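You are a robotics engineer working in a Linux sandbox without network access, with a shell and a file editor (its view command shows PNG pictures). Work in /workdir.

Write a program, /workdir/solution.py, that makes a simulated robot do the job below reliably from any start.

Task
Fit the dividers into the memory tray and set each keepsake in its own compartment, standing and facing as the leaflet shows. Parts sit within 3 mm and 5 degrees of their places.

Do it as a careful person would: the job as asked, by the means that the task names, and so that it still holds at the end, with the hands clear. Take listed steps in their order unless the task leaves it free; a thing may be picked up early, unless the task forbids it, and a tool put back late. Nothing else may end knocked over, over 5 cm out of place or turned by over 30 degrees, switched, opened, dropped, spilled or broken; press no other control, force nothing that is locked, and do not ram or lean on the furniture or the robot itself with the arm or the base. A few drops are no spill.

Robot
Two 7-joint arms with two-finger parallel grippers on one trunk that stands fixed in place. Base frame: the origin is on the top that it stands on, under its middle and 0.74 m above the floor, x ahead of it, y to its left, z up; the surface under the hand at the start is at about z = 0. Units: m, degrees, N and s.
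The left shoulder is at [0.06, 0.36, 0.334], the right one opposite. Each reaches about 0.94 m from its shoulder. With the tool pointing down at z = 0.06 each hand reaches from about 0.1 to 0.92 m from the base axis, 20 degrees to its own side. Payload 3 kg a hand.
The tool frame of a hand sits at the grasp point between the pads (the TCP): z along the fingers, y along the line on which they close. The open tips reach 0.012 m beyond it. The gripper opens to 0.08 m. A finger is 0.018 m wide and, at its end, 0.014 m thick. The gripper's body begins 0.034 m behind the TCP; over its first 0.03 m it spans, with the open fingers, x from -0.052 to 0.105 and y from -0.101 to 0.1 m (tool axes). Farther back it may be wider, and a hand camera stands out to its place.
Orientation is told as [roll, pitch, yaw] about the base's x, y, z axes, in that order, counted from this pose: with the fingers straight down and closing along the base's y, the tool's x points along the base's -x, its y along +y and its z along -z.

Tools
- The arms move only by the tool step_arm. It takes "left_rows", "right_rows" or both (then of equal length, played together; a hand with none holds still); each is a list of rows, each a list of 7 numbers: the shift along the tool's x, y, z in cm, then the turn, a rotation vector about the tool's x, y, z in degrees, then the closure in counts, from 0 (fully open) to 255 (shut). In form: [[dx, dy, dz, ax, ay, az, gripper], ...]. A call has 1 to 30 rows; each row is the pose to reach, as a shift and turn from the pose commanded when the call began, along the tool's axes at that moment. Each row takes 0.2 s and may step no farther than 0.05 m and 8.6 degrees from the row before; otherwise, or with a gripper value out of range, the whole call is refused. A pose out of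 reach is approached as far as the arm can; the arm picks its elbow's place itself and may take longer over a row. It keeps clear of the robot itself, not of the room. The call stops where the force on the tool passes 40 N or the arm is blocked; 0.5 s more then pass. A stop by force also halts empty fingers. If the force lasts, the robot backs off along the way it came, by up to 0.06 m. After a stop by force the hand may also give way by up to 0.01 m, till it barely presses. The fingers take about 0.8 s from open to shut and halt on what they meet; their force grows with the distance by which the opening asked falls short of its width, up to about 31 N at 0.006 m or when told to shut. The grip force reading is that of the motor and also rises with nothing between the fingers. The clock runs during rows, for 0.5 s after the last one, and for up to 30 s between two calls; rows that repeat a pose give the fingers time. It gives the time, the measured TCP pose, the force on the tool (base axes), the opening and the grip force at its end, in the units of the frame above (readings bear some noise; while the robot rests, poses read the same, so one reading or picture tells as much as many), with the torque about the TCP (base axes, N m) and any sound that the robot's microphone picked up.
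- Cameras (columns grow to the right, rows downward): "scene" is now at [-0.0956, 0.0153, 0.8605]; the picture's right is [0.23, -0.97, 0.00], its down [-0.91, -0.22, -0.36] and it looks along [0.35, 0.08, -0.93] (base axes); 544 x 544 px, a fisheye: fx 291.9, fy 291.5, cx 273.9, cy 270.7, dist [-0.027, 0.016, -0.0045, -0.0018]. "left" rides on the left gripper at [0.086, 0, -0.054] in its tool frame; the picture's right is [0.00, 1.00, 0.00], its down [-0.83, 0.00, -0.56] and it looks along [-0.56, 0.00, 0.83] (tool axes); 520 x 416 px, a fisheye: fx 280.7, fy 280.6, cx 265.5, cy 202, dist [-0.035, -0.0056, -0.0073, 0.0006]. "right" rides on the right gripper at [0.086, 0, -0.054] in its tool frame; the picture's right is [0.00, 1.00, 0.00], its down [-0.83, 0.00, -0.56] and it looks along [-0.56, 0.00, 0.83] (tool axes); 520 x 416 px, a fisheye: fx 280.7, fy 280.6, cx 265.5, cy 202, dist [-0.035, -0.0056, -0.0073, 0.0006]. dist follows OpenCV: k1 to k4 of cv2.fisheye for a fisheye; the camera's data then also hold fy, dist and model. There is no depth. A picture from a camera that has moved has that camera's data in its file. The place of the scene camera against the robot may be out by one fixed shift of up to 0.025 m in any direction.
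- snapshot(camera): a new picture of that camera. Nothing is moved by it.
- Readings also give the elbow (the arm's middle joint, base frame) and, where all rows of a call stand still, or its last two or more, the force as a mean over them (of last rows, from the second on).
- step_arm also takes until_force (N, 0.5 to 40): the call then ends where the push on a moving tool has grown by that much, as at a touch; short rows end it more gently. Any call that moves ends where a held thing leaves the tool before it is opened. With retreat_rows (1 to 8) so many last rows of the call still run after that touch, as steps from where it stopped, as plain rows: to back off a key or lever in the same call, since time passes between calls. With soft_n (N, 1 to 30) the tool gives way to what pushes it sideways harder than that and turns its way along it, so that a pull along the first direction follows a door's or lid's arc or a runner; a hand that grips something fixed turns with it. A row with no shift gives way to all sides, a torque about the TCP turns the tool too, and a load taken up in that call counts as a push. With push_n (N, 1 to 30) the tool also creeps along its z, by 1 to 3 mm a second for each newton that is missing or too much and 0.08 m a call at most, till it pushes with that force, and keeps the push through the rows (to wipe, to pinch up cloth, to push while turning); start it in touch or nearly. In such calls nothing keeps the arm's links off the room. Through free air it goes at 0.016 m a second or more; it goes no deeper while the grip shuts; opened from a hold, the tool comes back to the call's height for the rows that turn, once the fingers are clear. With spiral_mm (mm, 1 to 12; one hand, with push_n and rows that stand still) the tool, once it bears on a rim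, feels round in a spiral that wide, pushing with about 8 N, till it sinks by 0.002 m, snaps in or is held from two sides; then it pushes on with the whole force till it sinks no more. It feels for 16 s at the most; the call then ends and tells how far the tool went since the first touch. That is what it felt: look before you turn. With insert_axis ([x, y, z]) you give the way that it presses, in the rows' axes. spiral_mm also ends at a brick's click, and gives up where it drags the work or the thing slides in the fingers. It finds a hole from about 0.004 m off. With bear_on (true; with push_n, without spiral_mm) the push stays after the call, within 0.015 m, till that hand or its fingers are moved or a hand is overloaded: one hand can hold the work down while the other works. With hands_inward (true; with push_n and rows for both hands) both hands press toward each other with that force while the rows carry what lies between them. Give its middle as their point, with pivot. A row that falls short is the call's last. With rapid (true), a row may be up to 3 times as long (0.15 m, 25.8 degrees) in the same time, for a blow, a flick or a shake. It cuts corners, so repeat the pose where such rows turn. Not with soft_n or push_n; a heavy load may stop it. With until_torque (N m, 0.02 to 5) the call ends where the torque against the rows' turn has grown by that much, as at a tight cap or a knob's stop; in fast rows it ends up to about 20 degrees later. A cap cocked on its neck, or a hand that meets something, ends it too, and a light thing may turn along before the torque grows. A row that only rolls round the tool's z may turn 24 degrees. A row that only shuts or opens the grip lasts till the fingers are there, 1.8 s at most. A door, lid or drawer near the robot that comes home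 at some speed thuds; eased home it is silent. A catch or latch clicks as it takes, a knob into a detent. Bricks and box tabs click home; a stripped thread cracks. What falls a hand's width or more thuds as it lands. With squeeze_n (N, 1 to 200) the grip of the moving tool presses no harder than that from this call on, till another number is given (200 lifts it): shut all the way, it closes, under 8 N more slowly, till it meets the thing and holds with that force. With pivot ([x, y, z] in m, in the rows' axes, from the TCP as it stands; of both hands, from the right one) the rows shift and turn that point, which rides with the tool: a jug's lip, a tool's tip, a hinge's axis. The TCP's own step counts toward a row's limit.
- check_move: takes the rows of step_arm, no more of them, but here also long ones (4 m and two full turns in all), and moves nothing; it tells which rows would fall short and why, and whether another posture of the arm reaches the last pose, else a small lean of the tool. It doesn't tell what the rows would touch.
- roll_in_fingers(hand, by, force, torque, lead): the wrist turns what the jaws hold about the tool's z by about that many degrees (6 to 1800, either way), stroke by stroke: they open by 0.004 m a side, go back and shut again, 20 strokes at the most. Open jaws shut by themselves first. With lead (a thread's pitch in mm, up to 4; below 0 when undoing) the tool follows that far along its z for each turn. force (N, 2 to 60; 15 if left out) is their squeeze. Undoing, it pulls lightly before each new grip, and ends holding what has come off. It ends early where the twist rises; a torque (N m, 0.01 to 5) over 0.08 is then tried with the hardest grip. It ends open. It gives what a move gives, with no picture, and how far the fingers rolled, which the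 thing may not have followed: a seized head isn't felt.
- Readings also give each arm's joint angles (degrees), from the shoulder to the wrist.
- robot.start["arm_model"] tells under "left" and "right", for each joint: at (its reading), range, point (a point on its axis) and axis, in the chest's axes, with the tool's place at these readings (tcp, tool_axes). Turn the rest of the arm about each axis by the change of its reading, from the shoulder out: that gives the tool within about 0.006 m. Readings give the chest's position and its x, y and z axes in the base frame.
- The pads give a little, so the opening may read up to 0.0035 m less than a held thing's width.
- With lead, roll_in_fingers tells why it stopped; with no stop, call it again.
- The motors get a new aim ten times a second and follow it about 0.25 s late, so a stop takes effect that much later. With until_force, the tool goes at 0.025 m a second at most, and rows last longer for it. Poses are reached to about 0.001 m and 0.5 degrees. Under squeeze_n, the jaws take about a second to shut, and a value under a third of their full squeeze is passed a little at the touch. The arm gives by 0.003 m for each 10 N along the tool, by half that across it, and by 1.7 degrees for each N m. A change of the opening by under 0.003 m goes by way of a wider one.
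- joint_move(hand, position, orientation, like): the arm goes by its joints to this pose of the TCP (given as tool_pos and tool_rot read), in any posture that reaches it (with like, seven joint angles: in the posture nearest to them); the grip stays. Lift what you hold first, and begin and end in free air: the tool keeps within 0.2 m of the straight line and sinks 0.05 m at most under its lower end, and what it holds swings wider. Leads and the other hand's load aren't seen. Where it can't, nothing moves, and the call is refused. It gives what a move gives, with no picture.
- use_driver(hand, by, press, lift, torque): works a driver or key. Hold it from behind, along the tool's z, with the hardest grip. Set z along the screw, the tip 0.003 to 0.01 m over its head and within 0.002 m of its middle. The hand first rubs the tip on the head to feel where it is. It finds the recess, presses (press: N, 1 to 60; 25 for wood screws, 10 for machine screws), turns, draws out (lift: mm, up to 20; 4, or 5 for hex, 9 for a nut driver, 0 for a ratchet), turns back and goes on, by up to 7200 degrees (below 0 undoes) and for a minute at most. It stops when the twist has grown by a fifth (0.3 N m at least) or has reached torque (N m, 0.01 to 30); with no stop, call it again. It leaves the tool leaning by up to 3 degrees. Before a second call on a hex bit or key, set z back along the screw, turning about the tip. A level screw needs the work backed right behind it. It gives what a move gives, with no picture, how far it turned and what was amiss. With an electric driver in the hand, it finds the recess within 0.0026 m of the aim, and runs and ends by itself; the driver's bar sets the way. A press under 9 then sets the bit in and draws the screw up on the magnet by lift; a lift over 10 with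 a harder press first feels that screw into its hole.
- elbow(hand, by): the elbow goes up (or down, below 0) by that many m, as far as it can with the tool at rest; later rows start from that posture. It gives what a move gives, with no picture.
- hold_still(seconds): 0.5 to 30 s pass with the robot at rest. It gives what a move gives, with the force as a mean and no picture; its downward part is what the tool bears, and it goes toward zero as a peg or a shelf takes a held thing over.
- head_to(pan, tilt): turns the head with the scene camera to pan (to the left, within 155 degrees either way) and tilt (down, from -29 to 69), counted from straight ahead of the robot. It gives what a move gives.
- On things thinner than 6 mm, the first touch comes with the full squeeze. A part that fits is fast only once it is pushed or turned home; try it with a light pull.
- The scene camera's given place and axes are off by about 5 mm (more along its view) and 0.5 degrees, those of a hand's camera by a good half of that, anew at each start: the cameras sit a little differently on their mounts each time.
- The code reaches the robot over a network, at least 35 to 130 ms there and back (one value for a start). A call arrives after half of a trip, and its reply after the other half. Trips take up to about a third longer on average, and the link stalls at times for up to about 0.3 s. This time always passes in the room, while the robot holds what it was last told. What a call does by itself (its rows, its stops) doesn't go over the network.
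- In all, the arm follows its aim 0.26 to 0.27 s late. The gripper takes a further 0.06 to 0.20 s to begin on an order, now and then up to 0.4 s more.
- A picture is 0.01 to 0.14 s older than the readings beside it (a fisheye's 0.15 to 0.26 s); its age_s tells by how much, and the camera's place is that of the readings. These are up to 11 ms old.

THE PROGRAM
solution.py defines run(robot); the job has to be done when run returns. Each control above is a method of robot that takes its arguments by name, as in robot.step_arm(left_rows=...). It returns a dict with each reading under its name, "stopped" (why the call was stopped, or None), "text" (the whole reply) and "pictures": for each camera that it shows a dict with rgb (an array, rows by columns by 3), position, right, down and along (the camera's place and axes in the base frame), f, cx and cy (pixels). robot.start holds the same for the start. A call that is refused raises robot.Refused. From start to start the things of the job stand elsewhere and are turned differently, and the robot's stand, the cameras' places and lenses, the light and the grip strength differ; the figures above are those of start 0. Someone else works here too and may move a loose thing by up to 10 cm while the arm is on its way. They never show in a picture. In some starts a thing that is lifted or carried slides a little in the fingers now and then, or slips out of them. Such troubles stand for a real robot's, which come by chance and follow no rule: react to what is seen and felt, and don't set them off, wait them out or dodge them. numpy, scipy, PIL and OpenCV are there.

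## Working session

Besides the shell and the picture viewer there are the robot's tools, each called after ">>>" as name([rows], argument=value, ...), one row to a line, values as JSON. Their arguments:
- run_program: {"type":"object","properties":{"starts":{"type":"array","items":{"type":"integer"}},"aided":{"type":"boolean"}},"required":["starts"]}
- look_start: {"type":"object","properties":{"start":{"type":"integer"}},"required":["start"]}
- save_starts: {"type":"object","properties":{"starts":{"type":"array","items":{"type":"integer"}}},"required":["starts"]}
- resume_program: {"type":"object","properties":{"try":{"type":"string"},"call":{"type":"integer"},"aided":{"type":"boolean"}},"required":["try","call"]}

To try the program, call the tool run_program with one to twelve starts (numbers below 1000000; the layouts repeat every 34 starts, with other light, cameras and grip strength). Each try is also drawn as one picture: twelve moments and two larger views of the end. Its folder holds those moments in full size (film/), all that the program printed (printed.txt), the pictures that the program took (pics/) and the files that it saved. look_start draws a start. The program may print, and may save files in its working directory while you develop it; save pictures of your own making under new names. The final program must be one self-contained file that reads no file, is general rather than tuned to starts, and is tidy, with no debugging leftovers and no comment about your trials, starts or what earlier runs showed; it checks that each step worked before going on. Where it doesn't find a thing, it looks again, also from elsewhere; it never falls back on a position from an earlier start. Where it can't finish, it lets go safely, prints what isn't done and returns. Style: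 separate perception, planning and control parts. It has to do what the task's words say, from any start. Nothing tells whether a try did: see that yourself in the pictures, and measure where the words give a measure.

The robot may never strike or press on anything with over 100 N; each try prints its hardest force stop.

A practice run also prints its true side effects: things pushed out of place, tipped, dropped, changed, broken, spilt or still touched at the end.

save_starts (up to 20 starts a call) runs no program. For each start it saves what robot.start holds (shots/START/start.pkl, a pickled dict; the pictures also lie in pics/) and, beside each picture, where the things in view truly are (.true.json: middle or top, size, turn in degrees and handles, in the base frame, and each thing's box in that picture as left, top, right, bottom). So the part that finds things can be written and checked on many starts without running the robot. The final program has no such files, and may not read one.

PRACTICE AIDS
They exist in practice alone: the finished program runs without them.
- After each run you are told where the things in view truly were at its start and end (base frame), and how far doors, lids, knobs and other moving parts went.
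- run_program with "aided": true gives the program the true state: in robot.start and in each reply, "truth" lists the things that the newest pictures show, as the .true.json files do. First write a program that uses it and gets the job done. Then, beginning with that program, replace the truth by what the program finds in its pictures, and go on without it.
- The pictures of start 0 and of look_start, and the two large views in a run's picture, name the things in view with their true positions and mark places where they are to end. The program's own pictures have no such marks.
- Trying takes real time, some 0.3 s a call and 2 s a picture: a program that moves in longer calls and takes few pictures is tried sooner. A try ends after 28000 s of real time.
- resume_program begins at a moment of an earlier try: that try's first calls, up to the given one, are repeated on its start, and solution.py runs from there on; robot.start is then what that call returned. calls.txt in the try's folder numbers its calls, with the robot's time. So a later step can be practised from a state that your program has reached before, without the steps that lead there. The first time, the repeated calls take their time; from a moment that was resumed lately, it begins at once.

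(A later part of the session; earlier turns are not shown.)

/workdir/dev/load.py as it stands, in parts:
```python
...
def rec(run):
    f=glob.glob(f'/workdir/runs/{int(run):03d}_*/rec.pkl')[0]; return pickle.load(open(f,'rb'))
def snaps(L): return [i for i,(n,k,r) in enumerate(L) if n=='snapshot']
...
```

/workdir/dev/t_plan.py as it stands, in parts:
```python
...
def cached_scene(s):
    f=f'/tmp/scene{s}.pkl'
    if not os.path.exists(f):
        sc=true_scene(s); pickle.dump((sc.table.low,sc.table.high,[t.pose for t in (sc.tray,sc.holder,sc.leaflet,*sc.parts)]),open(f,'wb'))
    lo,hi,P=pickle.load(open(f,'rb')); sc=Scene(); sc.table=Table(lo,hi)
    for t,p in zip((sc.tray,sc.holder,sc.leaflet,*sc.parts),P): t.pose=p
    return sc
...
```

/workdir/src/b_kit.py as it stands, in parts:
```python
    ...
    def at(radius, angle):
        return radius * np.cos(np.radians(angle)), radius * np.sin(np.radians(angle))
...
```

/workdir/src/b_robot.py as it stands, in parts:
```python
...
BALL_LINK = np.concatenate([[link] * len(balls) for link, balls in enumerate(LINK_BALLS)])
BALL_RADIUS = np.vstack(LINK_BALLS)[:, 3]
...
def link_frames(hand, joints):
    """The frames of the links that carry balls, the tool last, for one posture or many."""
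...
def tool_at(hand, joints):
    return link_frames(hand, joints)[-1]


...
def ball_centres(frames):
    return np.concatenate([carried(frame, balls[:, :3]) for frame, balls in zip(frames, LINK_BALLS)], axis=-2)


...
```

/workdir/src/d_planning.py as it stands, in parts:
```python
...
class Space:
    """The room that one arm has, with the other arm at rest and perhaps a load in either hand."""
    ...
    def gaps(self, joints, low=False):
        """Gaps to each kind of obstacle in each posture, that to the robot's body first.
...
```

>>> run_program(starts=[136,137,138,139,140,141,142,143,145,146,149,150])

```text
start 136: the program ran to its end; ended at 1116 s after 825 calls; force stops 0; side effects: none; picture: runs/029_start136/film.png
truly, at the start (base frame, m): memory tray middle [0.322, 0.126, 0.017], turned -90.0 degrees; long divider middle [0.416, 0.465, 0.018], turned -61.0 degrees; long divider middle [0.452, 0.486, 0.018], turned -61.0 degrees; short divider middle [0.306, 0.404, 0.018], turned -61.0 degrees; short divider middle [0.343, 0.424, 0.018], turned -61.0 degrees; short divider middle [0.379, 0.445, 0.018], turned -61.0 degrees; beach photo block middle [0.51, -0.023, 0.009], turned 32.0 degrees; yellow star middle [0.535, -0.155, 0.008], turned -66.0 degrees; toy lighthouse middle [0.491, 0.121, 0.023], turned 137.0 degrees; toy boat middle [0.278, -0.289, 0.015], turned 113.0 degrees; brass compass middle [0.328, -0.093, 0.008], turned -16.0 degrees; heart keepsake middle [0.09, -0.006, 0.008], turned -97.0 degrees; toy beach hut middle [0.285, -0.197, 0.017], turned -138.0 degrees; sand bottle middle [0.102, 0.152, 0.021], turned -15.0 degrees; sunset photo block middle [0.045, -0.185, 0.009], turned -150.0 degrees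; toy pail middle [0.156, 0.018, 0.014], turned -79.0 degrees
truly, at the end (base frame, m): memory tray middle [0.323, 0.124, 0.017], turned -90.0 degrees; long divider middle [0.354, 0.124, 0.022], turned -90.0 degrees; long divider middle [0.292, 0.124, 0.022], turned -90.0 degrees; short divider middle [0.323, 0.186, 0.022], turned 0.0 degrees; short divider middle [0.323, 0.125, 0.022], turned 0.0 degrees; short divider middle [0.324, 0.062, 0.022], turned -180.0 degrees; beach photo block middle [0.384, 0.218, 0.018], turned -90.0 degrees; yellow star middle [0.387, 0.095, 0.018], turned -18.0 degrees; toy lighthouse middle [0.386, 0.031, 0.033], turned 158.0 degrees; toy boat middle [0.322, 0.217, 0.025], turned 90.0 degrees; brass compass middle [0.324, 0.155, 0.018], turned 0.0 degrees; heart keepsake middle [0.324, 0.094, 0.018], turned -90.0 degrees; toy beach hut middle [0.323, 0.03, 0.026], turned -89.0 degrees; sand bottle middle [0.26, 0.217, 0.03], turned -15.0 degrees; sunset photo block middle [0.26, 0.156, 0.018], turned -90.0 degrees; toy pail middle [0.261, 0.093, 0.023], turned -124.0 degrees
[825] All parts are in their places. | real 762 {'head_to': 1, 'joint_move': 131, 'snapshot': 154, 'step_arm': 362, 'check_move': 6, 'hold_still': 26}

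start 137: the program ran to its end; ended at 1068 s after 769 calls; force stops 2, the hardest at 40 N; side effects: pressed on class wallx+ with the arm or base; picture: runs/029_start137/film.png
truly, at the start (base frame, m): memory tray middle [0.352, 0.242, 0.017], turned -1.0 degrees; long divider middle [0.391, 0.498, 0.018], turned -89.0 degrees; long divider middle [0.433, 0.498, 0.018], turned -89.0 degrees; short divider middle [0.265, 0.496, 0.018], turned -89.0 degrees; short divider middle [0.307, 0.496, 0.018], turned -89.0 degrees; short divider middle [0.349, 0.497, 0.018], turned -89.0 degrees; beach photo block middle [0.103, -0.019, 0.009], turned 172.0 degrees; yellow star middle [0.346, -0.141, 0.008], turned 49.0 degrees; toy lighthouse middle [0.303, -0.058, 0.023], turned -73.0 degrees; toy boat middle [0.384, -0.061, 0.015], turned 41.0 degrees; brass compass middle [0.364, 0.041, 0.008], turned -20.0 degrees; heart keepsake middle [0.284, 0.076, 0.008], turned 44.0 degrees; toy beach hut middle [0.512, -0.014, 0.017], turned -100.0 degrees; sand bottle middle [0.185, 0.157, 0.021], turned -170.0 degrees; sunset photo block middle [0.177, 0.015, 0.009], turned -152.0 degrees; toy pail middle [0.059, -0.177, 0.014], turned -82.0 degrees
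truly, at the end (base frame, m): memory tray middle [0.348, 0.236, 0.017], turned 0.0 degrees; long divider middle [0.348, 0.206, 0.022], turned 180.0 degrees; long divider middle [0.349, 0.268, 0.022], turned 180.0 degrees; short divider middle [0.287, 0.237, 0.022], turned -90.0 degrees; short divider middle [0.41, 0.236, 0.022], turned -90.0 degrees; short divider middle [0.349, 0.236, 0.022], turned 90.0 degrees; beach photo block middle [0.257, 0.299, 0.018], turned 0.0 degrees; yellow star middle [0.377, 0.298, 0.018], turned 71.0 degrees; toy lighthouse middle [0.441, 0.298, 0.033], turned -73.0 degrees; toy boat middle [0.255, 0.237, 0.025], turned 179.0 degrees; brass compass middle [0.317, 0.237, 0.018], turned -1.0 degrees; heart keepsake middle [0.38, 0.236, 0.018], turned -1.0 degrees; toy beach hut middle [0.44, 0.235, 0.026], turned 0.0 degrees; sand bottle middle [0.256, 0.176, 0.03], turned -150.0 degrees; sunset photo block middle [0.317, 0.174, 0.018], turned -1.0 degrees; toy pail middle [0.059, -0.177, 0.014], turned -82.0 degrees
[769] Not done: pail | real 767 {'head_to': 1, 'joint_move': 140, 'snapshot': 146, 'step_arm': 350, 'check_move': 7, 'hold_still': 20}

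start 138: the program ran to its end; ended at 925 s after 670 calls; force stops 1, the hardest at 40 N; side effects: pressed on class wallx+ with the arm or base; picture: runs/029_start138/film.png
truly, at the start (base frame, m): memory tray middle [0.325, 0.185, 0.017], turned -93.0 degrees; long divider middle [0.437, 0.487, 0.018], turned -97.0 degrees; long divider middle [0.479, 0.482, 0.018], turned -97.0 degrees; short divider middle [0.312, 0.502, 0.018], turned -97.0 degrees; short divider middle [0.354, 0.497, 0.018], turned -97.0 degrees; short divider middle [0.395, 0.492, 0.018], turned -97.0 degrees; beach photo block middle [0.507, -0.09, 0.009], turned 149.0 degrees; yellow star middle [0.142, -0.209, 0.008], turned -168.0 degrees; toy lighthouse middle [0.42, -0.047, 0.023], turned 170.0 degrees; toy boat middle [0.141, 0.014, 0.015], turned 62.0 degrees; brass compass middle [0.488, 0.12, 0.008], turned 20.0 degrees; heart keepsake middle [0.391, -0.177, 0.008], turned -170.0 degrees; toy beach hut middle [0.284, 0.009, 0.017], turned -70.0 degrees; sand bottle middle [0.494, 0.057, 0.021], turned 14.0 degrees; sunset photo block middle [0.245, -0.073, 0.009], turned -136.0 degrees; toy pail middle [0.315, -0.061, 0.014], turned 23.0 degrees
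truly, at the end (base frame, m): memory tray middle [0.323, 0.185, 0.017], turned -93.0 degrees; long divider middle [0.292, 0.187, 0.022], turned 87.0 degrees; long divider middle [0.353, 0.183, 0.022], turned 87.0 degrees; short divider middle [0.326, 0.247, 0.022], turned -3.0 degrees; short divider middle [0.323, 0.185, 0.022], turned 176.0 degrees; short divider middle [0.319, 0.123, 0.022], turned 177.0 degrees; beach photo block middle [0.39, 0.275, 0.018], turned -94.0 degrees; yellow star middle [0.142, -0.209, 0.008], turned -168.0 degrees; toy lighthouse middle [0.378, 0.089, 0.033], turned -151.0 degrees; toy boat middle [0.328, 0.278, 0.025], turned 86.0 degrees; brass compass middle [0.324, 0.215, 0.018], turned 86.0 degrees; heart keepsake middle [0.321, 0.155, 0.018], turned -92.0 degrees; toy beach hut middle [0.317, 0.092, 0.026], turned -94.0 degrees; sand bottle middle [0.266, 0.283, 0.03], turned 77.0 degrees; sunset photo block middle [0.263, 0.22, 0.018], turned -94.0 degrees; toy pail middle [0.259, 0.158, 0.023], turned 65.0 degrees
[670] Not done: star | real 660 {'head_to': 1, 'joint_move': 129, 'snapshot': 141, 'step_arm': 274, 'check_move': 5, 'hold_still': 16}

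start 139: the program ran to its end; ended at 1124 s after 858 calls; force stops 0; side effects: none; picture: runs/029_start139/film.png
truly, at the start (base frame, m): memory tray middle [0.4, 0.052, 0.017], turned -101.0 degrees; long divider middle [0.366, 0.4, 0.018], turned -80.0 degrees; long divider middle [0.407, 0.407, 0.018], turned -80.0 degrees; short divider middle [0.242, 0.377, 0.018], turned -80.0 degrees; short divider middle [0.283, 0.385, 0.018], turned -80.0 degrees; short divider middle [0.324, 0.392, 0.018], turned -80.0 degrees; beach photo block middle [0.267, -0.387, 0.009], turned 110.0 degrees; yellow star middle [0.331, -0.314, 0.008], turned -6.0 degrees; toy lighthouse middle [0.178, -0.067, 0.023], turned 151.0 degrees; toy boat middle [0.379, -0.41, 0.015], turned -161.0 degrees; brass compass middle [0.226, -0.217, 0.008], turned 131.0 degrees; heart keepsake middle [0.204, -0.131, 0.008], turned 131.0 degrees; toy beach hut middle [0.075, -0.195, 0.017], turned -100.0 degrees; sand bottle middle [0.086, -0.065, 0.021], turned 112.0 degrees; sunset photo block middle [0.436, -0.235, 0.009], turned -42.0 degrees; toy pail middle [0.342, -0.176, 0.014], turned 82.0 degrees
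truly, at the end (base frame, m): memory tray middle [0.399, 0.053, 0.017], turned -102.0 degrees; long divider middle [0.369, 0.06, 0.022], turned -102.0 degrees; long divider middle [0.43, 0.047, 0.022], turned -102.0 degrees; short divider middle [0.412, 0.114, 0.022], turned -12.0 degrees; short divider middle [0.4, 0.053, 0.022], turned 168.0 degrees; short divider middle [0.387, -0.007, 0.022], turned -12.0 degrees; beach photo block middle [0.479, 0.13, 0.018], turned -102.0 degrees; yellow star middle [0.452, 0.011, 0.018], turned 42.0 degrees; toy lighthouse middle [0.441, -0.051, 0.033], turned -157.0 degrees; toy boat middle [0.417, 0.144, 0.025], turned -102.0 degrees; brass compass middle [0.406, 0.085, 0.018], turned 169.0 degrees; heart keepsake middle [0.393, 0.024, 0.018], turned -103.0 degrees; toy beach hut middle [0.381, -0.037, 0.026], turned -101.0 degrees; sand bottle middle [0.356, 0.158, 0.03], turned -169.0 degrees; sunset photo block middle [0.344, 0.097, 0.018], turned -102.0 degrees; toy pail middle [0.332, 0.036, 0.023], turned 112.0 degrees
[858] All parts are in their places. | real 827 {'head_to': 0, 'joint_move': 133, 'snapshot': 184, 'step_arm': 345, 'check_move': 7, 'hold_still': 20}

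start 140: the program ran to its end; ended at 1018 s after 669 calls; force stops 3, the hardest at 40 N; side effects: pressed on class wallx+ with the arm or base; picture: runs/029_start140/film.png
truly, at the start (base frame, m): memory tray middle [0.373, 0.21, 0.017], turned 172.0 degrees; long divider middle [0.364, 0.569, 0.018], turned -70.0 degrees; long divider middle [0.403, 0.584, 0.018], turned -70.0 degrees; short divider middle [0.245, 0.526, 0.018], turned -70.0 degrees; short divider middle [0.285, 0.54, 0.018], turned -70.0 degrees; short divider middle [0.324, 0.555, 0.018], turned -70.0 degrees; beach photo block middle [0.32, -0.205, 0.009], turned -130.0 degrees; yellow star middle [0.157, -0.022, 0.008], turned -142.0 degrees; toy lighthouse middle [0.36, -0.137, 0.023], turned 101.0 degrees; toy boat middle [0.287, -0.073, 0.015], turned -32.0 degrees; brass compass middle [0.088, -0.214, 0.008], turned -66.0 degrees; heart keepsake middle [0.471, 0.03, 0.008], turned 41.0 degrees; toy beach hut middle [0.227, 0.029, 0.017], turned 163.0 degrees; sand bottle middle [0.332, -0.007, 0.021], turned -105.0 degrees; sunset photo block middle [0.146, 0.177, 0.009], turned 81.0 degrees; toy pail middle [0.157, -0.195, 0.014], turned 155.0 degrees
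truly, at the end (base frame, m): memory tray middle [0.375, 0.211, 0.017], turned 172.0 degrees; long divider middle [0.371, 0.181, 0.022], turned 172.0 degrees; long divider middle [0.38, 0.242, 0.022], turned -8.0 degrees; short divider middle [0.436, 0.202, 0.022], turned -98.0 degrees; short divider middle [0.375, 0.212, 0.022], turned -98.0 degrees; short divider middle [0.314, 0.22, 0.022], turned 82.0 degrees; beach photo block middle [0.457, 0.136, 0.018], turned 171.0 degrees; yellow star middle [0.336, 0.153, 0.018], turned 171.0 degrees; toy lighthouse middle [0.275, 0.164, 0.033], turned 158.0 degrees; toy boat middle [0.466, 0.198, 0.025], turned -10.0 degrees; brass compass middle [0.088, -0.214, 0.008], turned -66.0 degrees; heart keepsake middle [0.345, 0.216, 0.018], turned 172.0 degrees; toy beach hut middle [0.284, 0.225, 0.026], turned 172.0 degrees; sand bottle middle [0.478, 0.26, 0.03], turned -116.0 degrees; sunset photo block middle [0.415, 0.269, 0.018], turned 172.0 degrees; toy pail middle [0.157, -0.195, 0.014], turned 155.0 degrees
[669] Not done: compass, pail | real 761 {'head_to': 1, 'joint_move': 173, 'snapshot': 137, 'step_arm': 278, 'check_move': 6, 'hold_still': 19}

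start 141: the program ran to its end; ended at 1014 s after 730 calls; force stops 1, the hardest at 40 N; side effects: none; picture: runs/029_start141/film.png
truly, at the start (base frame, m): memory tray middle [0.357, 0.218, 0.017], turned -90.0 degrees; long divider middle [0.45, 0.51, 0.018], turned -91.0 degrees; long divider middle [0.492, 0.509, 0.018], turned -91.0 degrees; short divider middle [0.324, 0.513, 0.018], turned -91.0 degrees; short divider middle [0.366, 0.512, 0.018], turned -91.0 degrees; short divider middle [0.408, 0.511, 0.018], turned -91.0 degrees; beach photo block middle [0.611, 0.024, 0.009], turned 55.0 degrees; yellow star middle [0.457, -0.191, 0.008], turned 61.0 degrees; toy lighthouse middle [0.308, 0.033, 0.023], turned 87.0 degrees; toy boat middle [0.535, 0.003, 0.015], turned 118.0 degrees; brass compass middle [0.232, 0.04, 0.008], turned 38.0 degrees; heart keepsake middle [0.174, 0.313, 0.008], turned -99.0 degrees; toy beach hut middle [0.503, 0.155, 0.017], turned -50.0 degrees; sand bottle middle [0.459, 0.023, 0.021], turned 8.0 degrees; sunset photo block middle [0.021, -0.101, 0.009], turned -141.0 degrees; toy pail middle [0.371, -0.079, 0.014], turned 150.0 degrees
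truly, at the end (base frame, m): memory tray middle [0.356, 0.219, 0.017], turned -90.0 degrees; long divider middle [0.388, 0.219, 0.022], turned -90.0 degrees; long divider middle [0.326, 0.219, 0.022], turned 90.0 degrees; short divider middle [0.356, 0.28, 0.022], turned -180.0 degrees; short divider middle [0.357, 0.218, 0.022], turned -180.0 degrees; short divider middle [0.357, 0.157, 0.022], turned -180.0 degrees; beach photo block middle [0.418, 0.31, 0.018], turned -90.0 degrees; yellow star middle [0.416, 0.186, 0.018], turned 126.0 degrees; toy lighthouse middle [0.419, 0.126, 0.033], turned 87.0 degrees; toy boat middle [0.356, 0.311, 0.025], turned 90.0 degrees; brass compass middle [0.355, 0.251, 0.018], turned -1.0 degrees; heart keepsake middle [0.357, 0.188, 0.018], turned -90.0 degrees; toy beach hut middle [0.357, 0.127, 0.026], turned -90.0 degrees; sand bottle middle [0.294, 0.312, 0.03], turned 74.0 degrees; sunset photo block middle [0.021, -0.101, 0.009], turned -141.0 degrees; toy pail middle [0.295, 0.186, 0.023], turned 172.0 degrees
[730] Not done: sunset photo | real 753 {'head_to': 1, 'joint_move': 154, 'snapshot': 141, 'step_arm': 334, 'check_move': 6, 'hold_still': 18}

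start 142: the program ran to its end; ended at 1079 s after 762 calls; force stops 0; side effects: none; picture: runs/029_start142/film.png
truly, at the start (base frame, m): memory tray middle [0.275, 0.2, 0.017], turned -106.0 degrees; long divider middle [0.301, 0.552, 0.018], turned -73.0 degrees; long divider middle [0.341, 0.564, 0.018], turned -73.0 degrees; short divider middle [0.18, 0.516, 0.018], turned -73.0 degrees; short divider middle [0.221, 0.528, 0.018], turned -73.0 degrees; short divider middle [0.261, 0.54, 0.018], turned -73.0 degrees; beach photo block middle [0.332, -0.127, 0.009], turned 27.0 degrees; yellow star middle [0.53, 0.007, 0.008], turned 93.0 degrees; toy lighthouse middle [0.529, 0.288, 0.023], turned -116.0 degrees; toy boat middle [0.295, -0.042, 0.015], turned 77.0 degrees; brass compass middle [0.481, -0.06, 0.008], turned -160.0 degrees; heart keepsake middle [0.385, -0.238, 0.008], turned 32.0 degrees; toy beach hut middle [0.377, 0.395, 0.017], turned -90.0 degrees; sand bottle middle [0.183, -0.097, 0.021], turned 49.0 degrees; sunset photo block middle [0.212, -0.003, 0.009], turned 141.0 degrees; toy pail middle [0.254, -0.153, 0.014], turned -48.0 degrees
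truly, at the end (base frame, m): memory tray middle [0.273, 0.2, 0.017], turned -106.0 degrees; long divider middle [0.244, 0.209, 0.022], turned 74.0 degrees; long divider middle [0.303, 0.192, 0.022], turned 74.0 degrees; short divider middle [0.291, 0.26, 0.022], turned 164.0 degrees; short divider middle [0.274, 0.2, 0.022], turned 164.0 degrees; short divider middle [0.257, 0.141, 0.022], turned 164.0 degrees; beach photo block middle [0.358, 0.273, 0.018], turned -107.0 degrees; yellow star middle [0.322, 0.152, 0.018], turned 111.0 degrees; toy lighthouse middle [0.308, 0.094, 0.033], turned -87.0 degrees; toy boat middle [0.298, 0.29, 0.025], turned -107.0 degrees; brass compass middle [0.282, 0.23, 0.018], turned -106.0 degrees; heart keepsake middle [0.264, 0.17, 0.018], turned -106.0 degrees; toy beach hut middle [0.248, 0.112, 0.026], turned 74.0 degrees; sand bottle middle [0.239, 0.307, 0.03], turned -102.0 degrees; sunset photo block middle [0.222, 0.247, 0.018], turned -106.0 degrees; toy pail middle [0.205, 0.187, 0.023], turned -106.0 degrees
[762] All parts are in their places. | real 786 {'head_to': 1, 'joint_move': 162, 'snapshot': 147, 'step_arm': 357, 'check_move': 7, 'hold_still': 21}

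start 143: the program ran to its end; ended at 1015 s after 690 calls; force stops 0; side effects: none; picture: runs/029_start143/film.png
truly, at the start (base frame, m): memory tray middle [0.305, 0.181, 0.017], turned -177.0 degrees; long divider middle [0.4, 0.52, 0.018], turned -67.0 degrees; long divider middle [0.439, 0.536, 0.018], turned -67.0 degrees; short divider middle [0.284, 0.471, 0.018], turned -67.0 degrees; short divider middle [0.322, 0.487, 0.018], turned -67.0 degrees; short divider middle [0.361, 0.503, 0.018], turned -67.0 degrees; beach photo block middle [0.292, -0.337, 0.009], turned 120.0 degrees; yellow star middle [0.405, -0.023, 0.008], turned -91.0 degrees; toy lighthouse middle [0.379, -0.294, 0.023], turned -149.0 degrees; toy boat middle [0.532, 0.028, 0.015], turned -148.0 degrees; brass compass middle [0.532, 0.144, 0.008], turned -122.0 degrees; heart keepsake middle [0.262, 0.014, 0.008], turned 37.0 degrees; toy beach hut middle [0.475, -0.131, 0.017], turned -122.0 degrees; sand bottle middle [0.246, -0.047, 0.021], turned 99.0 degrees; sunset photo block middle [0.181, -0.019, 0.009], turned -36.0 degrees; toy pail middle [0.221, -0.183, 0.014], turned 177.0 degrees
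truly, at the end (base frame, m): memory tray middle [0.304, 0.183, 0.017], turned -177.0 degrees; long divider middle [0.306, 0.152, 0.022], turned -177.0 degrees; long divider middle [0.302, 0.214, 0.022], turned 3.0 degrees; short divider middle [0.366, 0.187, 0.022], turned -87.0 degrees; short divider middle [0.304, 0.183, 0.022], turned -87.0 degrees; short divider middle [0.242, 0.18, 0.022], turned 93.0 degrees; beach photo block middle [0.401, 0.127, 0.018], turned -177.0 degrees; yellow star middle [0.279, 0.119, 0.018], turned -105.0 degrees; toy lighthouse middle [0.214, 0.116, 0.033], turned -124.0 degrees; toy boat middle [0.397, 0.189, 0.025], turned 1.0 degrees; brass compass middle [0.335, 0.186, 0.018], turned -87.0 degrees; heart keepsake middle [0.274, 0.182, 0.018], turned -176.0 degrees; toy beach hut middle [0.211, 0.177, 0.026], turned 4.0 degrees; sand bottle middle [0.394, 0.25, 0.03], turned 58.0 degrees; sunset photo block middle [0.331, 0.247, 0.018], turned -177.0 degrees; toy pail middle [0.269, 0.241, 0.023], turned 110.0 degrees
[690] All parts are in their places. | real 726 {'head_to': 1, 'joint_move': 134, 'snapshot': 145, 'step_arm': 325, 'check_move': 7, 'hold_still': 20}

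start 145: the program ran to its end; ended at 952 s after 695 calls; force stops 0; side effects: none; picture: runs/029_start145/film.png
truly, at the start (base frame, m): memory tray middle [0.252, 0.117, 0.017], turned -161.0 degrees; long divider middle [0.395, 0.412, 0.018], turned -94.0 degrees; long divider middle [0.437, 0.409, 0.018], turned -94.0 degrees; short divider middle [0.269, 0.421, 0.018], turned -94.0 degrees; short divider middle [0.311, 0.418, 0.018], turned -94.0 degrees; short divider middle [0.353, 0.415, 0.018], turned -94.0 degrees; beach photo block middle [0.102, -0.209, 0.009], turned 172.0 degrees; yellow star middle [0.499, -0.219, 0.008], turned 18.0 degrees; toy lighthouse middle [0.084, -0.095, 0.023], turned 154.0 degrees; toy boat middle [0.326, -0.184, 0.015], turned 53.0 degrees; brass compass middle [0.469, -0.095, 0.008], turned -148.0 degrees; heart keepsake middle [0.232, -0.133, 0.008], turned -90.0 degrees; toy beach hut middle [0.398, -0.097, 0.017], turned 38.0 degrees; sand bottle middle [0.426, -0.296, 0.021], turned -176.0 degrees; sunset photo block middle [0.297, -0.076, 0.009], turned 90.0 degrees; toy pail middle [0.514, -0.021, 0.014], turned 160.0 degrees
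truly, at the end (base frame, m): memory tray middle [0.252, 0.12, 0.017], turned -161.0 degrees; long divider middle [0.262, 0.09, 0.022], turned 19.0 degrees; long divider middle [0.241, 0.149, 0.022], turned 19.0 degrees; short divider middle [0.31, 0.139, 0.022], turned 109.0 degrees; short divider middle [0.251, 0.119, 0.022], turned -71.0 degrees; short divider middle [0.193, 0.099, 0.022], turned -71.0 degrees; beach photo block middle [0.36, 0.093, 0.018], turned -162.0 degrees; yellow star middle [0.241, 0.052, 0.018], turned 56.0 degrees; toy lighthouse middle [0.184, 0.03, 0.033], turned -166.0 degrees; toy boat middle [0.339, 0.151, 0.025], turned 17.0 degrees; brass compass middle [0.28, 0.131, 0.018], turned -71.0 degrees; heart keepsake middle [0.222, 0.109, 0.018], turned -159.0 degrees; toy beach hut middle [0.163, 0.089, 0.026], turned 19.0 degrees; sand bottle middle [0.319, 0.209, 0.03], turned -112.0 degrees; sunset photo block middle [0.26, 0.188, 0.018], turned -161.0 degrees; toy pail middle [0.202, 0.169, 0.023], turned -115.0 degrees
[695] All parts are in their places. | real 718 {'head_to': 0, 'joint_move': 154, 'snapshot': 148, 'step_arm': 291, 'check_move': 7, 'hold_still': 17}

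start 146: the program ran to its end; ended at 993 s after 707 calls; force stops 0; side effects: none; picture: runs/029_start146/film.png
truly, at the start (base frame, m): memory tray middle [0.336, -0.09, 0.017], turned -90.0 degrees; long divider middle [0.25, 0.204, 0.018], turned -62.0 degrees; long divider middle [0.287, 0.223, 0.018], turned -62.0 degrees; short divider middle [0.138, 0.145, 0.018], turned -62.0 degrees; short divider middle [0.176, 0.164, 0.018], turned -62.0 degrees; short divider middle [0.213, 0.184, 0.018], turned -62.0 degrees; beach photo block middle [0.14, -0.203, 0.009], turned -163.0 degrees; yellow star middle [0.178, -0.339, 0.008], turned -100.0 degrees; toy lighthouse middle [0.508, -0.011, 0.023], turned 90.0 degrees; toy boat middle [0.337, -0.459, 0.015], turned -133.0 degrees; brass compass middle [0.223, -0.44, 0.008], turned -170.0 degrees; heart keepsake middle [0.296, -0.273, 0.008], turned 7.0 degrees; toy beach hut middle [0.496, -0.262, 0.017], turned 101.0 degrees; sand bottle middle [0.501, -0.131, 0.021], turned -74.0 degrees; sunset photo block middle [0.407, -0.391, 0.009], turned 95.0 degrees; toy pail middle [0.339, -0.551, 0.014], turned -32.0 degrees
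truly, at the end (base frame, m): memory tray middle [0.335, -0.088, 0.017], turned -90.0 degrees; long divider middle [0.304, -0.087, 0.022], turned -90.0 degrees; long divider middle [0.366, -0.088, 0.022], turned -90.0 degrees; short divider middle [0.335, -0.026, 0.022], turned 0.0 degrees; short divider middle [0.335, -0.088, 0.022], turned 0.0 degrees; short divider middle [0.335, -0.15, 0.022], turned 0.0 degrees; beach photo block middle [0.396, 0.006, 0.018], turned -91.0 degrees; yellow star middle [0.399, -0.12, 0.018], turned -91.0 degrees; toy lighthouse middle [0.397, -0.18, 0.033], turned 43.0 degrees; toy boat middle [0.335, 0.006, 0.025], turned -90.0 degrees; brass compass middle [0.334, -0.057, 0.018], turned 180.0 degrees; heart keepsake middle [0.335, -0.117, 0.018], turned -90.0 degrees; toy beach hut middle [0.336, -0.182, 0.026], turned 89.0 degrees; sand bottle middle [0.274, 0.006, 0.03], turned -101.0 degrees; sunset photo block middle [0.272, -0.056, 0.018], turned -91.0 degrees; toy pail middle [0.272, -0.119, 0.023], turned 1.0 degrees
[707] All parts are in their places. | real 685 {'head_to': 1, 'joint_move': 137, 'snapshot': 136, 'step_arm': 300, 'check_move': 6, 'hold_still': 20}

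start 149: the program ran to its end; ended at 1131 s after 841 calls; force stops 0; side effects: none; picture: runs/029_start149/film.png
truly, at the start (base frame, m): memory tray middle [0.332, 0.168, 0.017], turned -93.0 degrees; long divider middle [0.356, 0.509, 0.018], turned -111.0 degrees; long divider middle [0.395, 0.494, 0.018], turned -111.0 degrees; short divider middle [0.239, 0.555, 0.018], turned -111.0 degrees; short divider middle [0.278, 0.54, 0.018], turned -111.0 degrees; short divider middle [0.317, 0.524, 0.018], turned -111.0 degrees; beach photo block middle [0.459, -0.06, 0.009], turned -147.0 degrees; yellow star middle [0.289, -0.036, 0.008], turned -145.0 degrees; toy lighthouse middle [0.174, -0.01, 0.023], turned -178.0 degrees; toy boat middle [0.188, -0.17, 0.015], turned 98.0 degrees; brass compass middle [0.38, -0.036, 0.008], turned 13.0 degrees; heart keepsake middle [0.497, 0.266, 0.008], turned 148.0 degrees; toy beach hut middle [0.162, 0.238, 0.017], turned -123.0 degrees; sand bottle middle [0.176, 0.056, 0.021], turned 167.0 degrees; sunset photo block middle [0.397, -0.192, 0.009], turned -156.0 degrees; toy pail middle [0.53, -0.095, 0.014], turned 124.0 degrees
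truly, at the end (base frame, m): memory tray middle [0.328, 0.167, 0.017], turned -92.0 degrees; long divider middle [0.297, 0.168, 0.022], turned 88.0 degrees; long divider middle [0.359, 0.166, 0.022], turned -92.0 degrees; short divider middle [0.331, 0.229, 0.022], turned 178.0 degrees; short divider middle [0.328, 0.167, 0.022], turned 178.0 degrees; short divider middle [0.326, 0.105, 0.022], turned 178.0 degrees; beach photo block middle [0.393, 0.257, 0.018], turned -92.0 degrees; yellow star middle [0.391, 0.133, 0.018], turned -165.0 degrees; toy lighthouse middle [0.386, 0.073, 0.033], turned -159.0 degrees; toy boat middle [0.188, -0.17, 0.015], turned 98.0 degrees; brass compass middle [0.329, 0.199, 0.018], turned -2.0 degrees; heart keepsake middle [0.327, 0.136, 0.018], turned -92.0 degrees; toy beach hut middle [0.325, 0.076, 0.026], turned -92.0 degrees; sand bottle middle [0.269, 0.262, 0.03], turned 119.0 degrees; sunset photo block middle [0.268, 0.2, 0.018], turned -92.0 degrees; toy pail middle [0.265, 0.138, 0.023], turned 175.0 degrees
[841] Not done: boat | real 794 {'head_to': 1, 'joint_move': 142, 'snapshot': 158, 'step_arm': 328, 'check_move': 6, 'hold_still': 19}

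start 150: the program ran to its end; ended at 1030 s after 724 calls; force stops 1, the hardest at 40 N; side effects: none; picture: runs/029_start150/film.png
truly, at the start (base frame, m): memory tray middle [0.395, 0.119, 0.017], turned -170.0 degrees; long divider middle [0.413, 0.46, 0.018], turned -78.0 degrees; long divider middle [0.454, 0.469, 0.018], turned -78.0 degrees; short divider middle [0.29, 0.433, 0.018], turned -78.0 degrees; short divider middle [0.331, 0.442, 0.018], turned -78.0 degrees; short divider middle [0.372, 0.451, 0.018], turned -78.0 degrees; beach photo block middle [0.211, -0.123, 0.009], turned -97.0 degrees; yellow star middle [0.194, 0.056, 0.008], turned -86.0 degrees; toy lighthouse middle [0.4, -0.251, 0.023], turned 121.0 degrees; toy boat middle [0.106, 0.018, 0.015], turned -93.0 degrees; brass compass middle [0.373, -0.191, 0.008], turned -65.0 degrees; heart keepsake middle [0.063, -0.068, 0.008], turned -159.0 degrees; toy beach hut middle [0.504, -0.139, 0.017], turned 5.0 degrees; sand bottle middle [0.296, -0.07, 0.021], turned -176.0 degrees; sunset photo block middle [0.432, -0.05, 0.009], turned 127.0 degrees; toy pail middle [0.444, -0.347, 0.014], turned 129.0 degrees
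truly, at the end (base frame, m): memory tray middle [0.397, 0.12, 0.017], turned -170.0 degrees; long divider middle [0.402, 0.09, 0.022], turned -170.0 degrees; long divider middle [0.391, 0.151, 0.022], turned -170.0 degrees; short divider middle [0.457, 0.131, 0.022], turned -80.0 degrees; short divider middle [0.397, 0.12, 0.022], turned -80.0 degrees; short divider middle [0.336, 0.109, 0.022], turned -80.0 degrees; beach photo block middle [0.499, 0.076, 0.018], turned -170.0 degrees; yellow star middle [0.379, 0.054, 0.018], turned -98.0 degrees; toy lighthouse middle [0.315, 0.043, 0.033], turned 107.0 degrees; toy boat middle [0.489, 0.138, 0.025], turned 11.0 degrees; brass compass middle [0.427, 0.127, 0.018], turned -80.0 degrees; heart keepsake middle [0.367, 0.115, 0.018], turned -170.0 degrees; toy beach hut middle [0.305, 0.105, 0.026], turned 10.0 degrees; sand bottle middle [0.477, 0.197, 0.03], turned -166.0 degrees; sunset photo block middle [0.416, 0.187, 0.018], turned -169.0 degrees; toy pail middle [0.354, 0.176, 0.023], turned -175.0 degrees
[724] All parts are in their places. | real 749 {'head_to': 1, 'joint_move': 146, 'snapshot': 157, 'step_arm': 327, 'check_move': 7, 'hold_still': 23}
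```

```bash
cd /workdir && cat > dev/s.sh <<'E'
#!/bin/sh
# setbacks of the runs with this prefix
for r in /workdir/runs/$1*; do echo "== $(basename $r)"; grep -E "^\[[0-9]+\] [a-z ]+: |travel|view:|nogauge|refused|nudge| False |stop:" $r/notes.txt | grep -v "changed by as much" | sed -E 's/^\[([0-9]+)\] +/\1 /' | cut -c1-${2:-130} | uniq -c -f1 | sed -E 's/^ +1 //; s/^ +([0-9]+) /(x\1) /' | head -${3:-14}; done
E
chmod +x dev/s.sh; dev/s.sh 029
```

```text
== 029_start136
372 star nudge right 1.1
430 joint_move refused [ 57.7  31.4   4.4 107.9 -62.1  18.2  39.1] [  65.   20.  -16.  122. -102.  -11.   54.]
540 compass nudge right 0.5
551 heart left 6.4 False 33 [ 1.  8. 19.] 42 42 0
(x2) 605 heart nudge right 0.6
702 sunset photo: it lies otherwise than was thought
720 joint_move refused [ 22.3  22.   47.3 139.   87.    2.8 -50.2] [ -5.  18.  60. 148. 144. -27. -93.]
721 travel: the left arm didn't get where it was sent
723 joint_move refused [  4.1 -11.7  54.4 154.2 100.6  -2.3 -55.5] [ -5.  18.  60. 148. 144. -27. -93.]
738 sunset photo nudge right 0.5
811 pail nudge right 0.6
== 029_start137
312 beach photo left 4.9 False 34 [-4.  0. 19.] 29 29 0
(x2) 397 star nudge right 0.5
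535 compass nudge right 0.4
573 heart nudge right 0.4
679 sunset photo: it lies otherwise than was thought
711 stop: stopped (right hand): the force on the tool passed its limit at 40 N (the readings are from after the stop); t
711 travel: the right arm met something on its way
711 pail: the right arm met something on its way
712 stop: stopped (right hand): the arm was blocked (forearm on something outside); the commanded pose is now the measur
712 travel: the right arm met something on its way
712 pail: the right arm met something on its way
713 stop: stopped (right hand): the arm was blocked (forearm on something outside); the commanded pose is now the measur
713 travel: the right arm met something on its way
713 pail: the right arm met something on its way
== 029_start138
106 joint_move refused [ -7.    9.8  44.6 148.   45.6 -13.4 -91.2] [-10.  14.  51. 147.  96. -21. -55.]
245 short divider: it lies otherwise than was thought
305 beach photo: it isn't where it was
347 stop: stopped (right hand): the force on the tool passed its limit at 40 N (the readings are from after the stop); t
347 travel: the right arm met something on its way
347 star: the right arm met something on its way
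348 stop: stopped (right hand): the arm was blocked (forearm on something outside); the commanded pose is now the measur
348 travel: the right arm met something on its way
348 star: the right arm met something on its way
349 stop: stopped (right hand): the arm was blocked (forearm on something outside); the commanded pose is now the measur
349 travel: the right arm met something on its way
349 star: the right arm met something on its way
350 stop: stopped (right hand): the arm was blocked (forearm on something outside); the commanded pose is now the measur
350 travel: the right arm met something on its way
== 029_start139
309 beach photo nudge left 0.8
505 compass nudge left 0.9
546 heart nudge left 1.1
709 sunset photo nudge right 0.6
756 pail nudge left 1.3
769 pail: it can't be made out in its place
785 pail right 8.3 False 33 [-1. -7. 32.] 0 44 0
796 pail: the fingers didn't get round it
797 pail right 8.0 False 33 [-1. -7. 32.] 0 35 9
800 pail: it isn't where it was
812 pail nudge right 0.8
== 029_start140
156 joint_move refused [  14.2    9.5  -41.5  153.8 -101.7   -8.6   -3.4] [ 19.   6. -22. 155. -51.   6. -40.]
265 joint_move refused [-15.    0.5   6.2 141.4  61.3  -8.  -72.8] [-18.  10.  34. 144. 102. -18. -50.]
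423 stop: stopped (right hand): the arm was blocked (forearm on something outside); the commanded pose is now the measur
423 travel: the right arm met something on its way
423 compass: the right arm met something on its way
424 stop: stopped (right hand): the arm was blocked (forearm on something outside); the commanded pose is now the measur
424 travel: the right arm met something on its way
424 compass: the right arm met something on its way
425 stop: stopped (right hand): the arm was blocked (forearm on something outside); the commanded pose is now the measur
425 travel: the right arm met something on its way
425 compass: the right arm met something on its way
426 stop: stopped (right hand): the arm was blocked (forearm on something outside); the commanded pose is now the measur
426 travel: the right arm met something on its way
426 compass: the right arm met something on its way
== 029_start141
111 joint_move refused [-13.2  -5.2  32.5 163.3  62.2   8.6 -70.1] [-15.   6.  43. 154. 105. -10. -49.]
113 joint_move refused [ -8.1   4.9  36.6 156.   97.7  -8.6 -39.8] [-17.  18.  53. 144. 149. -28. -27.]
364 star nudge right 0.5
477 heart: the fingers didn't get round it
478 heart right 9.2 False 37 [-1. 12. 19.] 29 29 0
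529 heart nudge right 0.5
631 sunset photo: it lies otherwise than was thought
635 stop: stopped (right hand): the arm was blocked (forearm on something outside); the commanded pose is now the measur
635 travel: the right arm met something on its way
635 sunset photo: the right arm met something on its way
636 stop: stopped (right hand): the arm was blocked (forearm on something outside); the commanded pose is now the measur
636 travel: the right arm met something on its way
636 sunset photo: the right arm met something on its way
637 stop: stopped (right hand): the arm was blocked (forearm on something outside); the commanded pose is now the measur
== 029_start142
50 joint_move refused [-25.2   4.   30.5 151.7  37.1  -3.6 -72.6] [-20.  12.  45. 149.  91. -16. -52.]
52 joint_move refused [  5.3   8.5  19.4 150.1  87.9 -11.6 -46.3] [-16.  19.  60. 146. 144. -29. -31.]
233 nogauge [-5.5  6.7 20.6 -6.9  7.  43.7] [ 0.1 -0.3  0.3] [-0.01 -0.01  0.03]
233 short divider: it doesn't find the tray's wall
245 nogauge [-6.   7.4 21.  -7.3  7.7 43.5] [ 0.2 -0.   0.2] [0.01 0.02 0.  ]
245 short divider: it doesn't find the tray's wall
409 star nudge right 0.5
535 heart nudge right 0.5
622 joint_move refused [ 25.6  23.7  46.9 125.   94.5  -6.7 -83.8] [ 28.  30.  43. 102.  47.  10. -98.]
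690 joint_move refused [  94.7   17.4  -56.9  148.  -145.7  -26.4    7.8] [ 88.  19. -37. 140. -98.  -6.  -9.]
692 joint_move refused [  93.8   22.5  -42.9  135.6 -112.1   -9.9    8.2] [ 80.  21. -18. 132. -49.  14. -26.]
693 travel: the right arm didn't get where it was sent
695 joint_move refused [ 104.6   41.6  -46.1  107.1 -100.2  -14.8   58. ] [ 97.  33. -34. 111. -70.   5.  41.]
712 pail nudge right 0.6
== 029_start143
45 long divider: the fingers didn't get round it
115 joint_move refused [-32.    8.1  19.  146.3  44.9   0.9 -89.1] [-27.  10.  27. 139.  97. -18. -91.]
556 sunset photo: it lies otherwise than was thought
587 sunset photo nudge right 0.5
600 stop: stopped (right hand): the arm was blocked (forearm on something outside); the commanded pose is now the measur
600 travel: the right arm met something on its way
600 pail: the right arm met something on its way
(x2) 631 pail nudge right 0.6
== 029_start145
471 compass nudge right 0.5
620 sunset photo nudge right 0.5
== 029_start146
298 beach photo: the arm can't reach there
326 star left 7.9 False 35 [-5.  2. 19.] 35 35 0
387 star nudge left 0.5
519 heart nudge left 0.5
622 sunset photo nudge left 0.8
== 029_start149
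63 stop: stopped in row 8 (left hand): the held thing left the tool; the commanded pose is now the measured one
64 long divider: it slipped out of the fingers
146 joint_move refused [71.3 55.5  0.1 71.  -1.4 38.6  4.1] [ 64.  47.   1.  56. -15.  52. -97.]
388 star nudge right 0.5
402 lighthouse: it isn't where it was
481 joint_move refused [ 61.4 -15.5   4.6 109.8  -0.4  85.5 -39.7] [ 80. -50.   0.  90.   0. 140.   0.]
482 stop: stopped in row 21 (right hand): the arm was blocked (forearm on something outside); the commanded pose is now 
482 travel: the right arm met something on its way
482 boat: the right arm met something on its way
483 stop: stopped (right hand): the arm was blocked (forearm on something outside); the commanded pose is now the measur
483 travel: the right arm met something on its way
483 boat: the right arm met something on its way
484 stop: stopped (right hand): the arm was blocked (forearm on something outside); the commanded pose is now the measur
484 travel: the right arm met something on its way
== 029_start150
346 star nudge right 0.6
392 boat left 6.1 False 29 [-4. -4. 19.] 35 35 0
425 stop: stopped in row 1 (left hand): the force on the tool passed its limit at 40 N (the readings are from after the 
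686 pail nudge right 0.5
```

View /workdir/runs/029_start138/film.png

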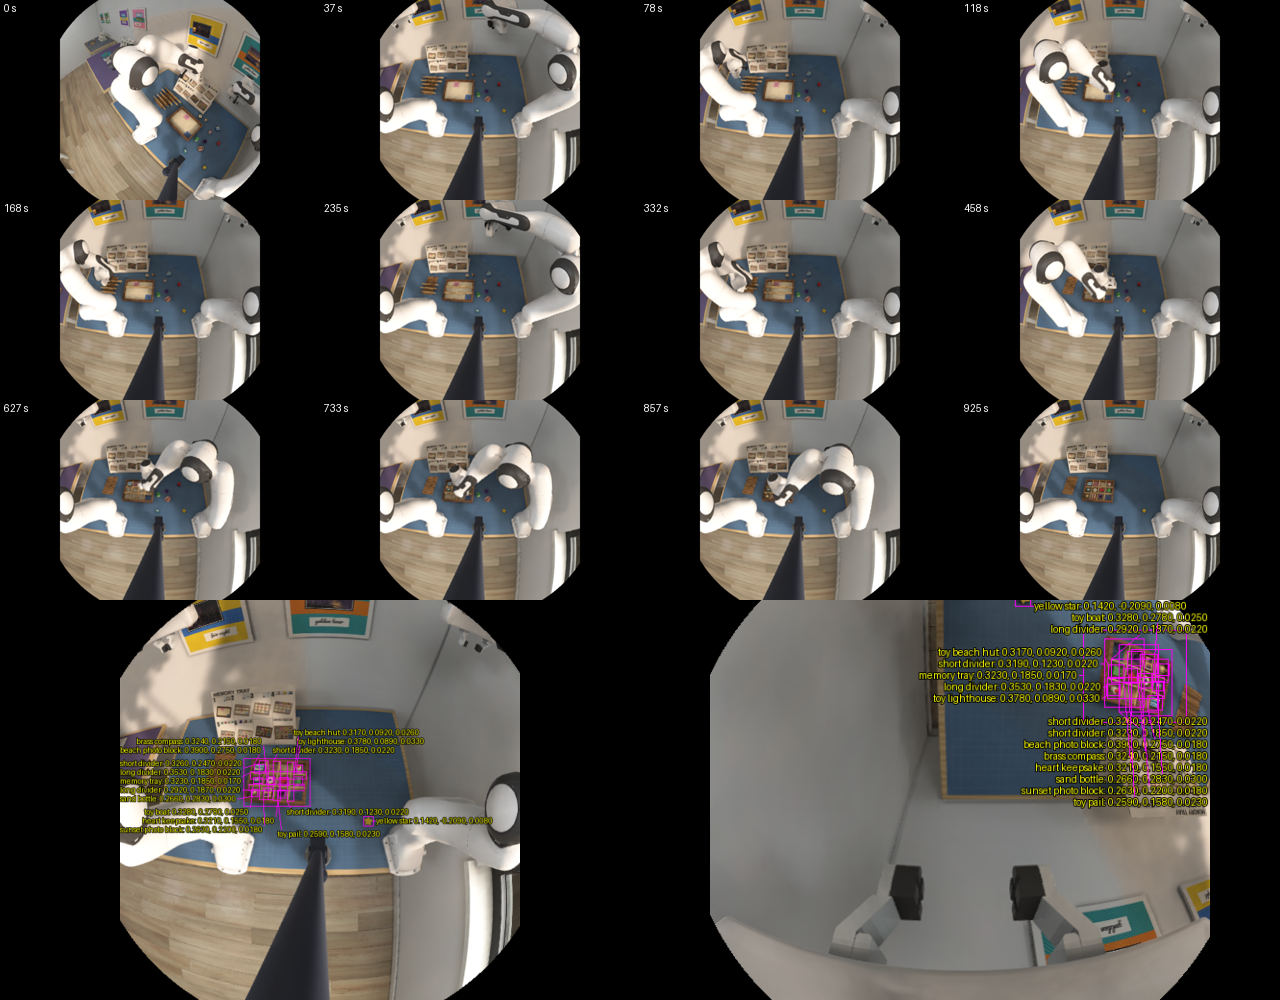

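```bash
cd /workdir && export OMP_NUM_THREADS=1 OPENBLAS_NUM_THREADS=1 && cat > /tmp/f.py <<'E'
exec(open('/workdir/dev/t_plan.py').read().split("if __name__")[0])
for run,ids in (('137',(711,712)),('138',(347,348)),('140',(423,424)),('141',(635,636)),('143',(600,)),('149',(482,483))):
    L=pickle.load(open(f'/workdir/runs/029_start{run}/rec.pkl','rb'))
    sc,v=at(L,[k for k in snaps(L) if k<ids[0]][-1])
    for i in ids:
        q=np.array(L[i][2]['right_joint angles']); c=ball_centres(link_frames('right',q))
        print(run,q,'ymin',(c[:,1]-BALL_RADIUS).min().round(3),'mat',sc.table.low[1].round(3),'gap',Space(sc,'right').gaps(q[None])[0,2].round(3))
print([(s,)+tuple(round(float(v),2) for v in (cached_scene(s).table.low[1]-0.14,cached_scene(s).table.high[1]+0.14)) for s in range(34)])
for q2 in (0,-10,-15,-20,-25,-30,-40,-50):
    q=np.array([80,q2,0,40-q2,0,140,0.]); c=ball_centres(link_frames('right',q)); print(q2,(c[:,1]-BALL_RADIUS)[BALL_LINK>1].min().round(3),(c[:,1]+BALL_RADIUS).max().round(3),(c[:,2]+BALL_RADIUS).max().round(3),tool_at('right',q)[:3,3])
E
python /tmp/f.py
```

```text
137 [ 74.3 -39.    1.2  94.3   1.1 124.2   6.7] ymin -0.564 mat -0.416 gap -0.009
137 [ 74.2 -38.9   1.3  94.1   1.1 124.8   6.6] ymin -0.564 mat -0.416 gap -0.008
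138 [ 75.  -38.9   1.3  90.2   0.3 128.1  -4.8] ymin -0.564 mat -0.401 gap -0.023
138 [ 74.9 -38.8   1.3  90.1   0.3 128.5  -4.8] ymin -0.563 mat -0.401 gap -0.023
140 [ 40.3 -41.6   2.1  89.9   1.5 131.8  -4. ] ymin -0.553 mat -0.415 gap 0.002
140 [ 39.1 -42.7   3.5  89.9   2.6 132.7  -6.8] ymin -0.553 mat -0.415 gap 0.002
141 [ 42.2 -47.6   6.6 139.3 -71.   72.9 -74.3] ymin -0.569 mat -0.42 gap -0.009
141 [ 38.3 -48.2   9.  138.4 -67.1  71.7 -72.9] ymin -0.56 mat -0.42 gap -0.0
143 [ 76.4 -47.4   1.2  90.4   0.7 136.3  -2.7] ymin -0.605 mat -0.45 gap -0.015
149 [ 61.3 -40.5   6.2  95.6   4.3 124.5 -18.8] ymin -0.564 mat -0.416 gap -0.007
149 [ 61.2 -40.5   6.2  95.5   4.3 124.7 -18.8] ymin -0.564 mat -0.416 gap -0.007
[(0, -0.65, 0.88), (1, -0.55, 0.97), (2, -0.55, 0.96), (3, -0.7, 0.82), (4, -0.55, 0.97), (5, -0.55, 0.97), (6, -0.56, 0.96), (7, -0.6, 0.92), (8, -0.75, 0.77), (9, -0.65, 0.87), (10, -0.83, 0.68), (11, -0.55, 0.97), (12, -0.56, 0.97), (13, -0.55, 0.97), (14, -0.65, 0.88), (15, -0.56, 0.96), (16, -1.0, 0.52), (17, -0.6, 0.92), (18, -0.75, 0.77), (19, -0.55, 0.97), (20, -0.6, 0.92), (21, -0.65, 0.87), (22, -0.75, 0.77), (23, -0.66, 0.87), (24, -0.66, 0.87), (25, -0.95, 0.57), (26, -0.75, 0.77), (27, -0.85, 0.67), (28, -0.65, 0.87), (29, -0.54, 0.97), (30, -0.65, 0.87), (31, -0.75, 0.76), (32, -0.93, 0.57), (33, -0.7, 0.82)]
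0 -0.424 0.048 1.082 [ 0.1215 -0.0112  0.7902]
-10 -0.45 -0.007 1.092 [ 0.1117 -0.0665  0.7997]
-15 -0.467 -0.035 1.093 [ 0.1068 -0.0946  0.8008]
-20 -0.488 -0.063 1.091 [ 0.1019 -0.1226  0.7994]
-25 -0.508 -0.091 1.087 [ 0.097  -0.1504  0.7955]
-30 -0.528 -0.118 1.081 [ 0.0921 -0.1777  0.7891]
-40 -0.569 -0.171 1.061 [ 0.0829 -0.2303  0.7693]
-50 -0.617 -0.219 1.033 [ 0.0743 -0.2787  0.7405]
```

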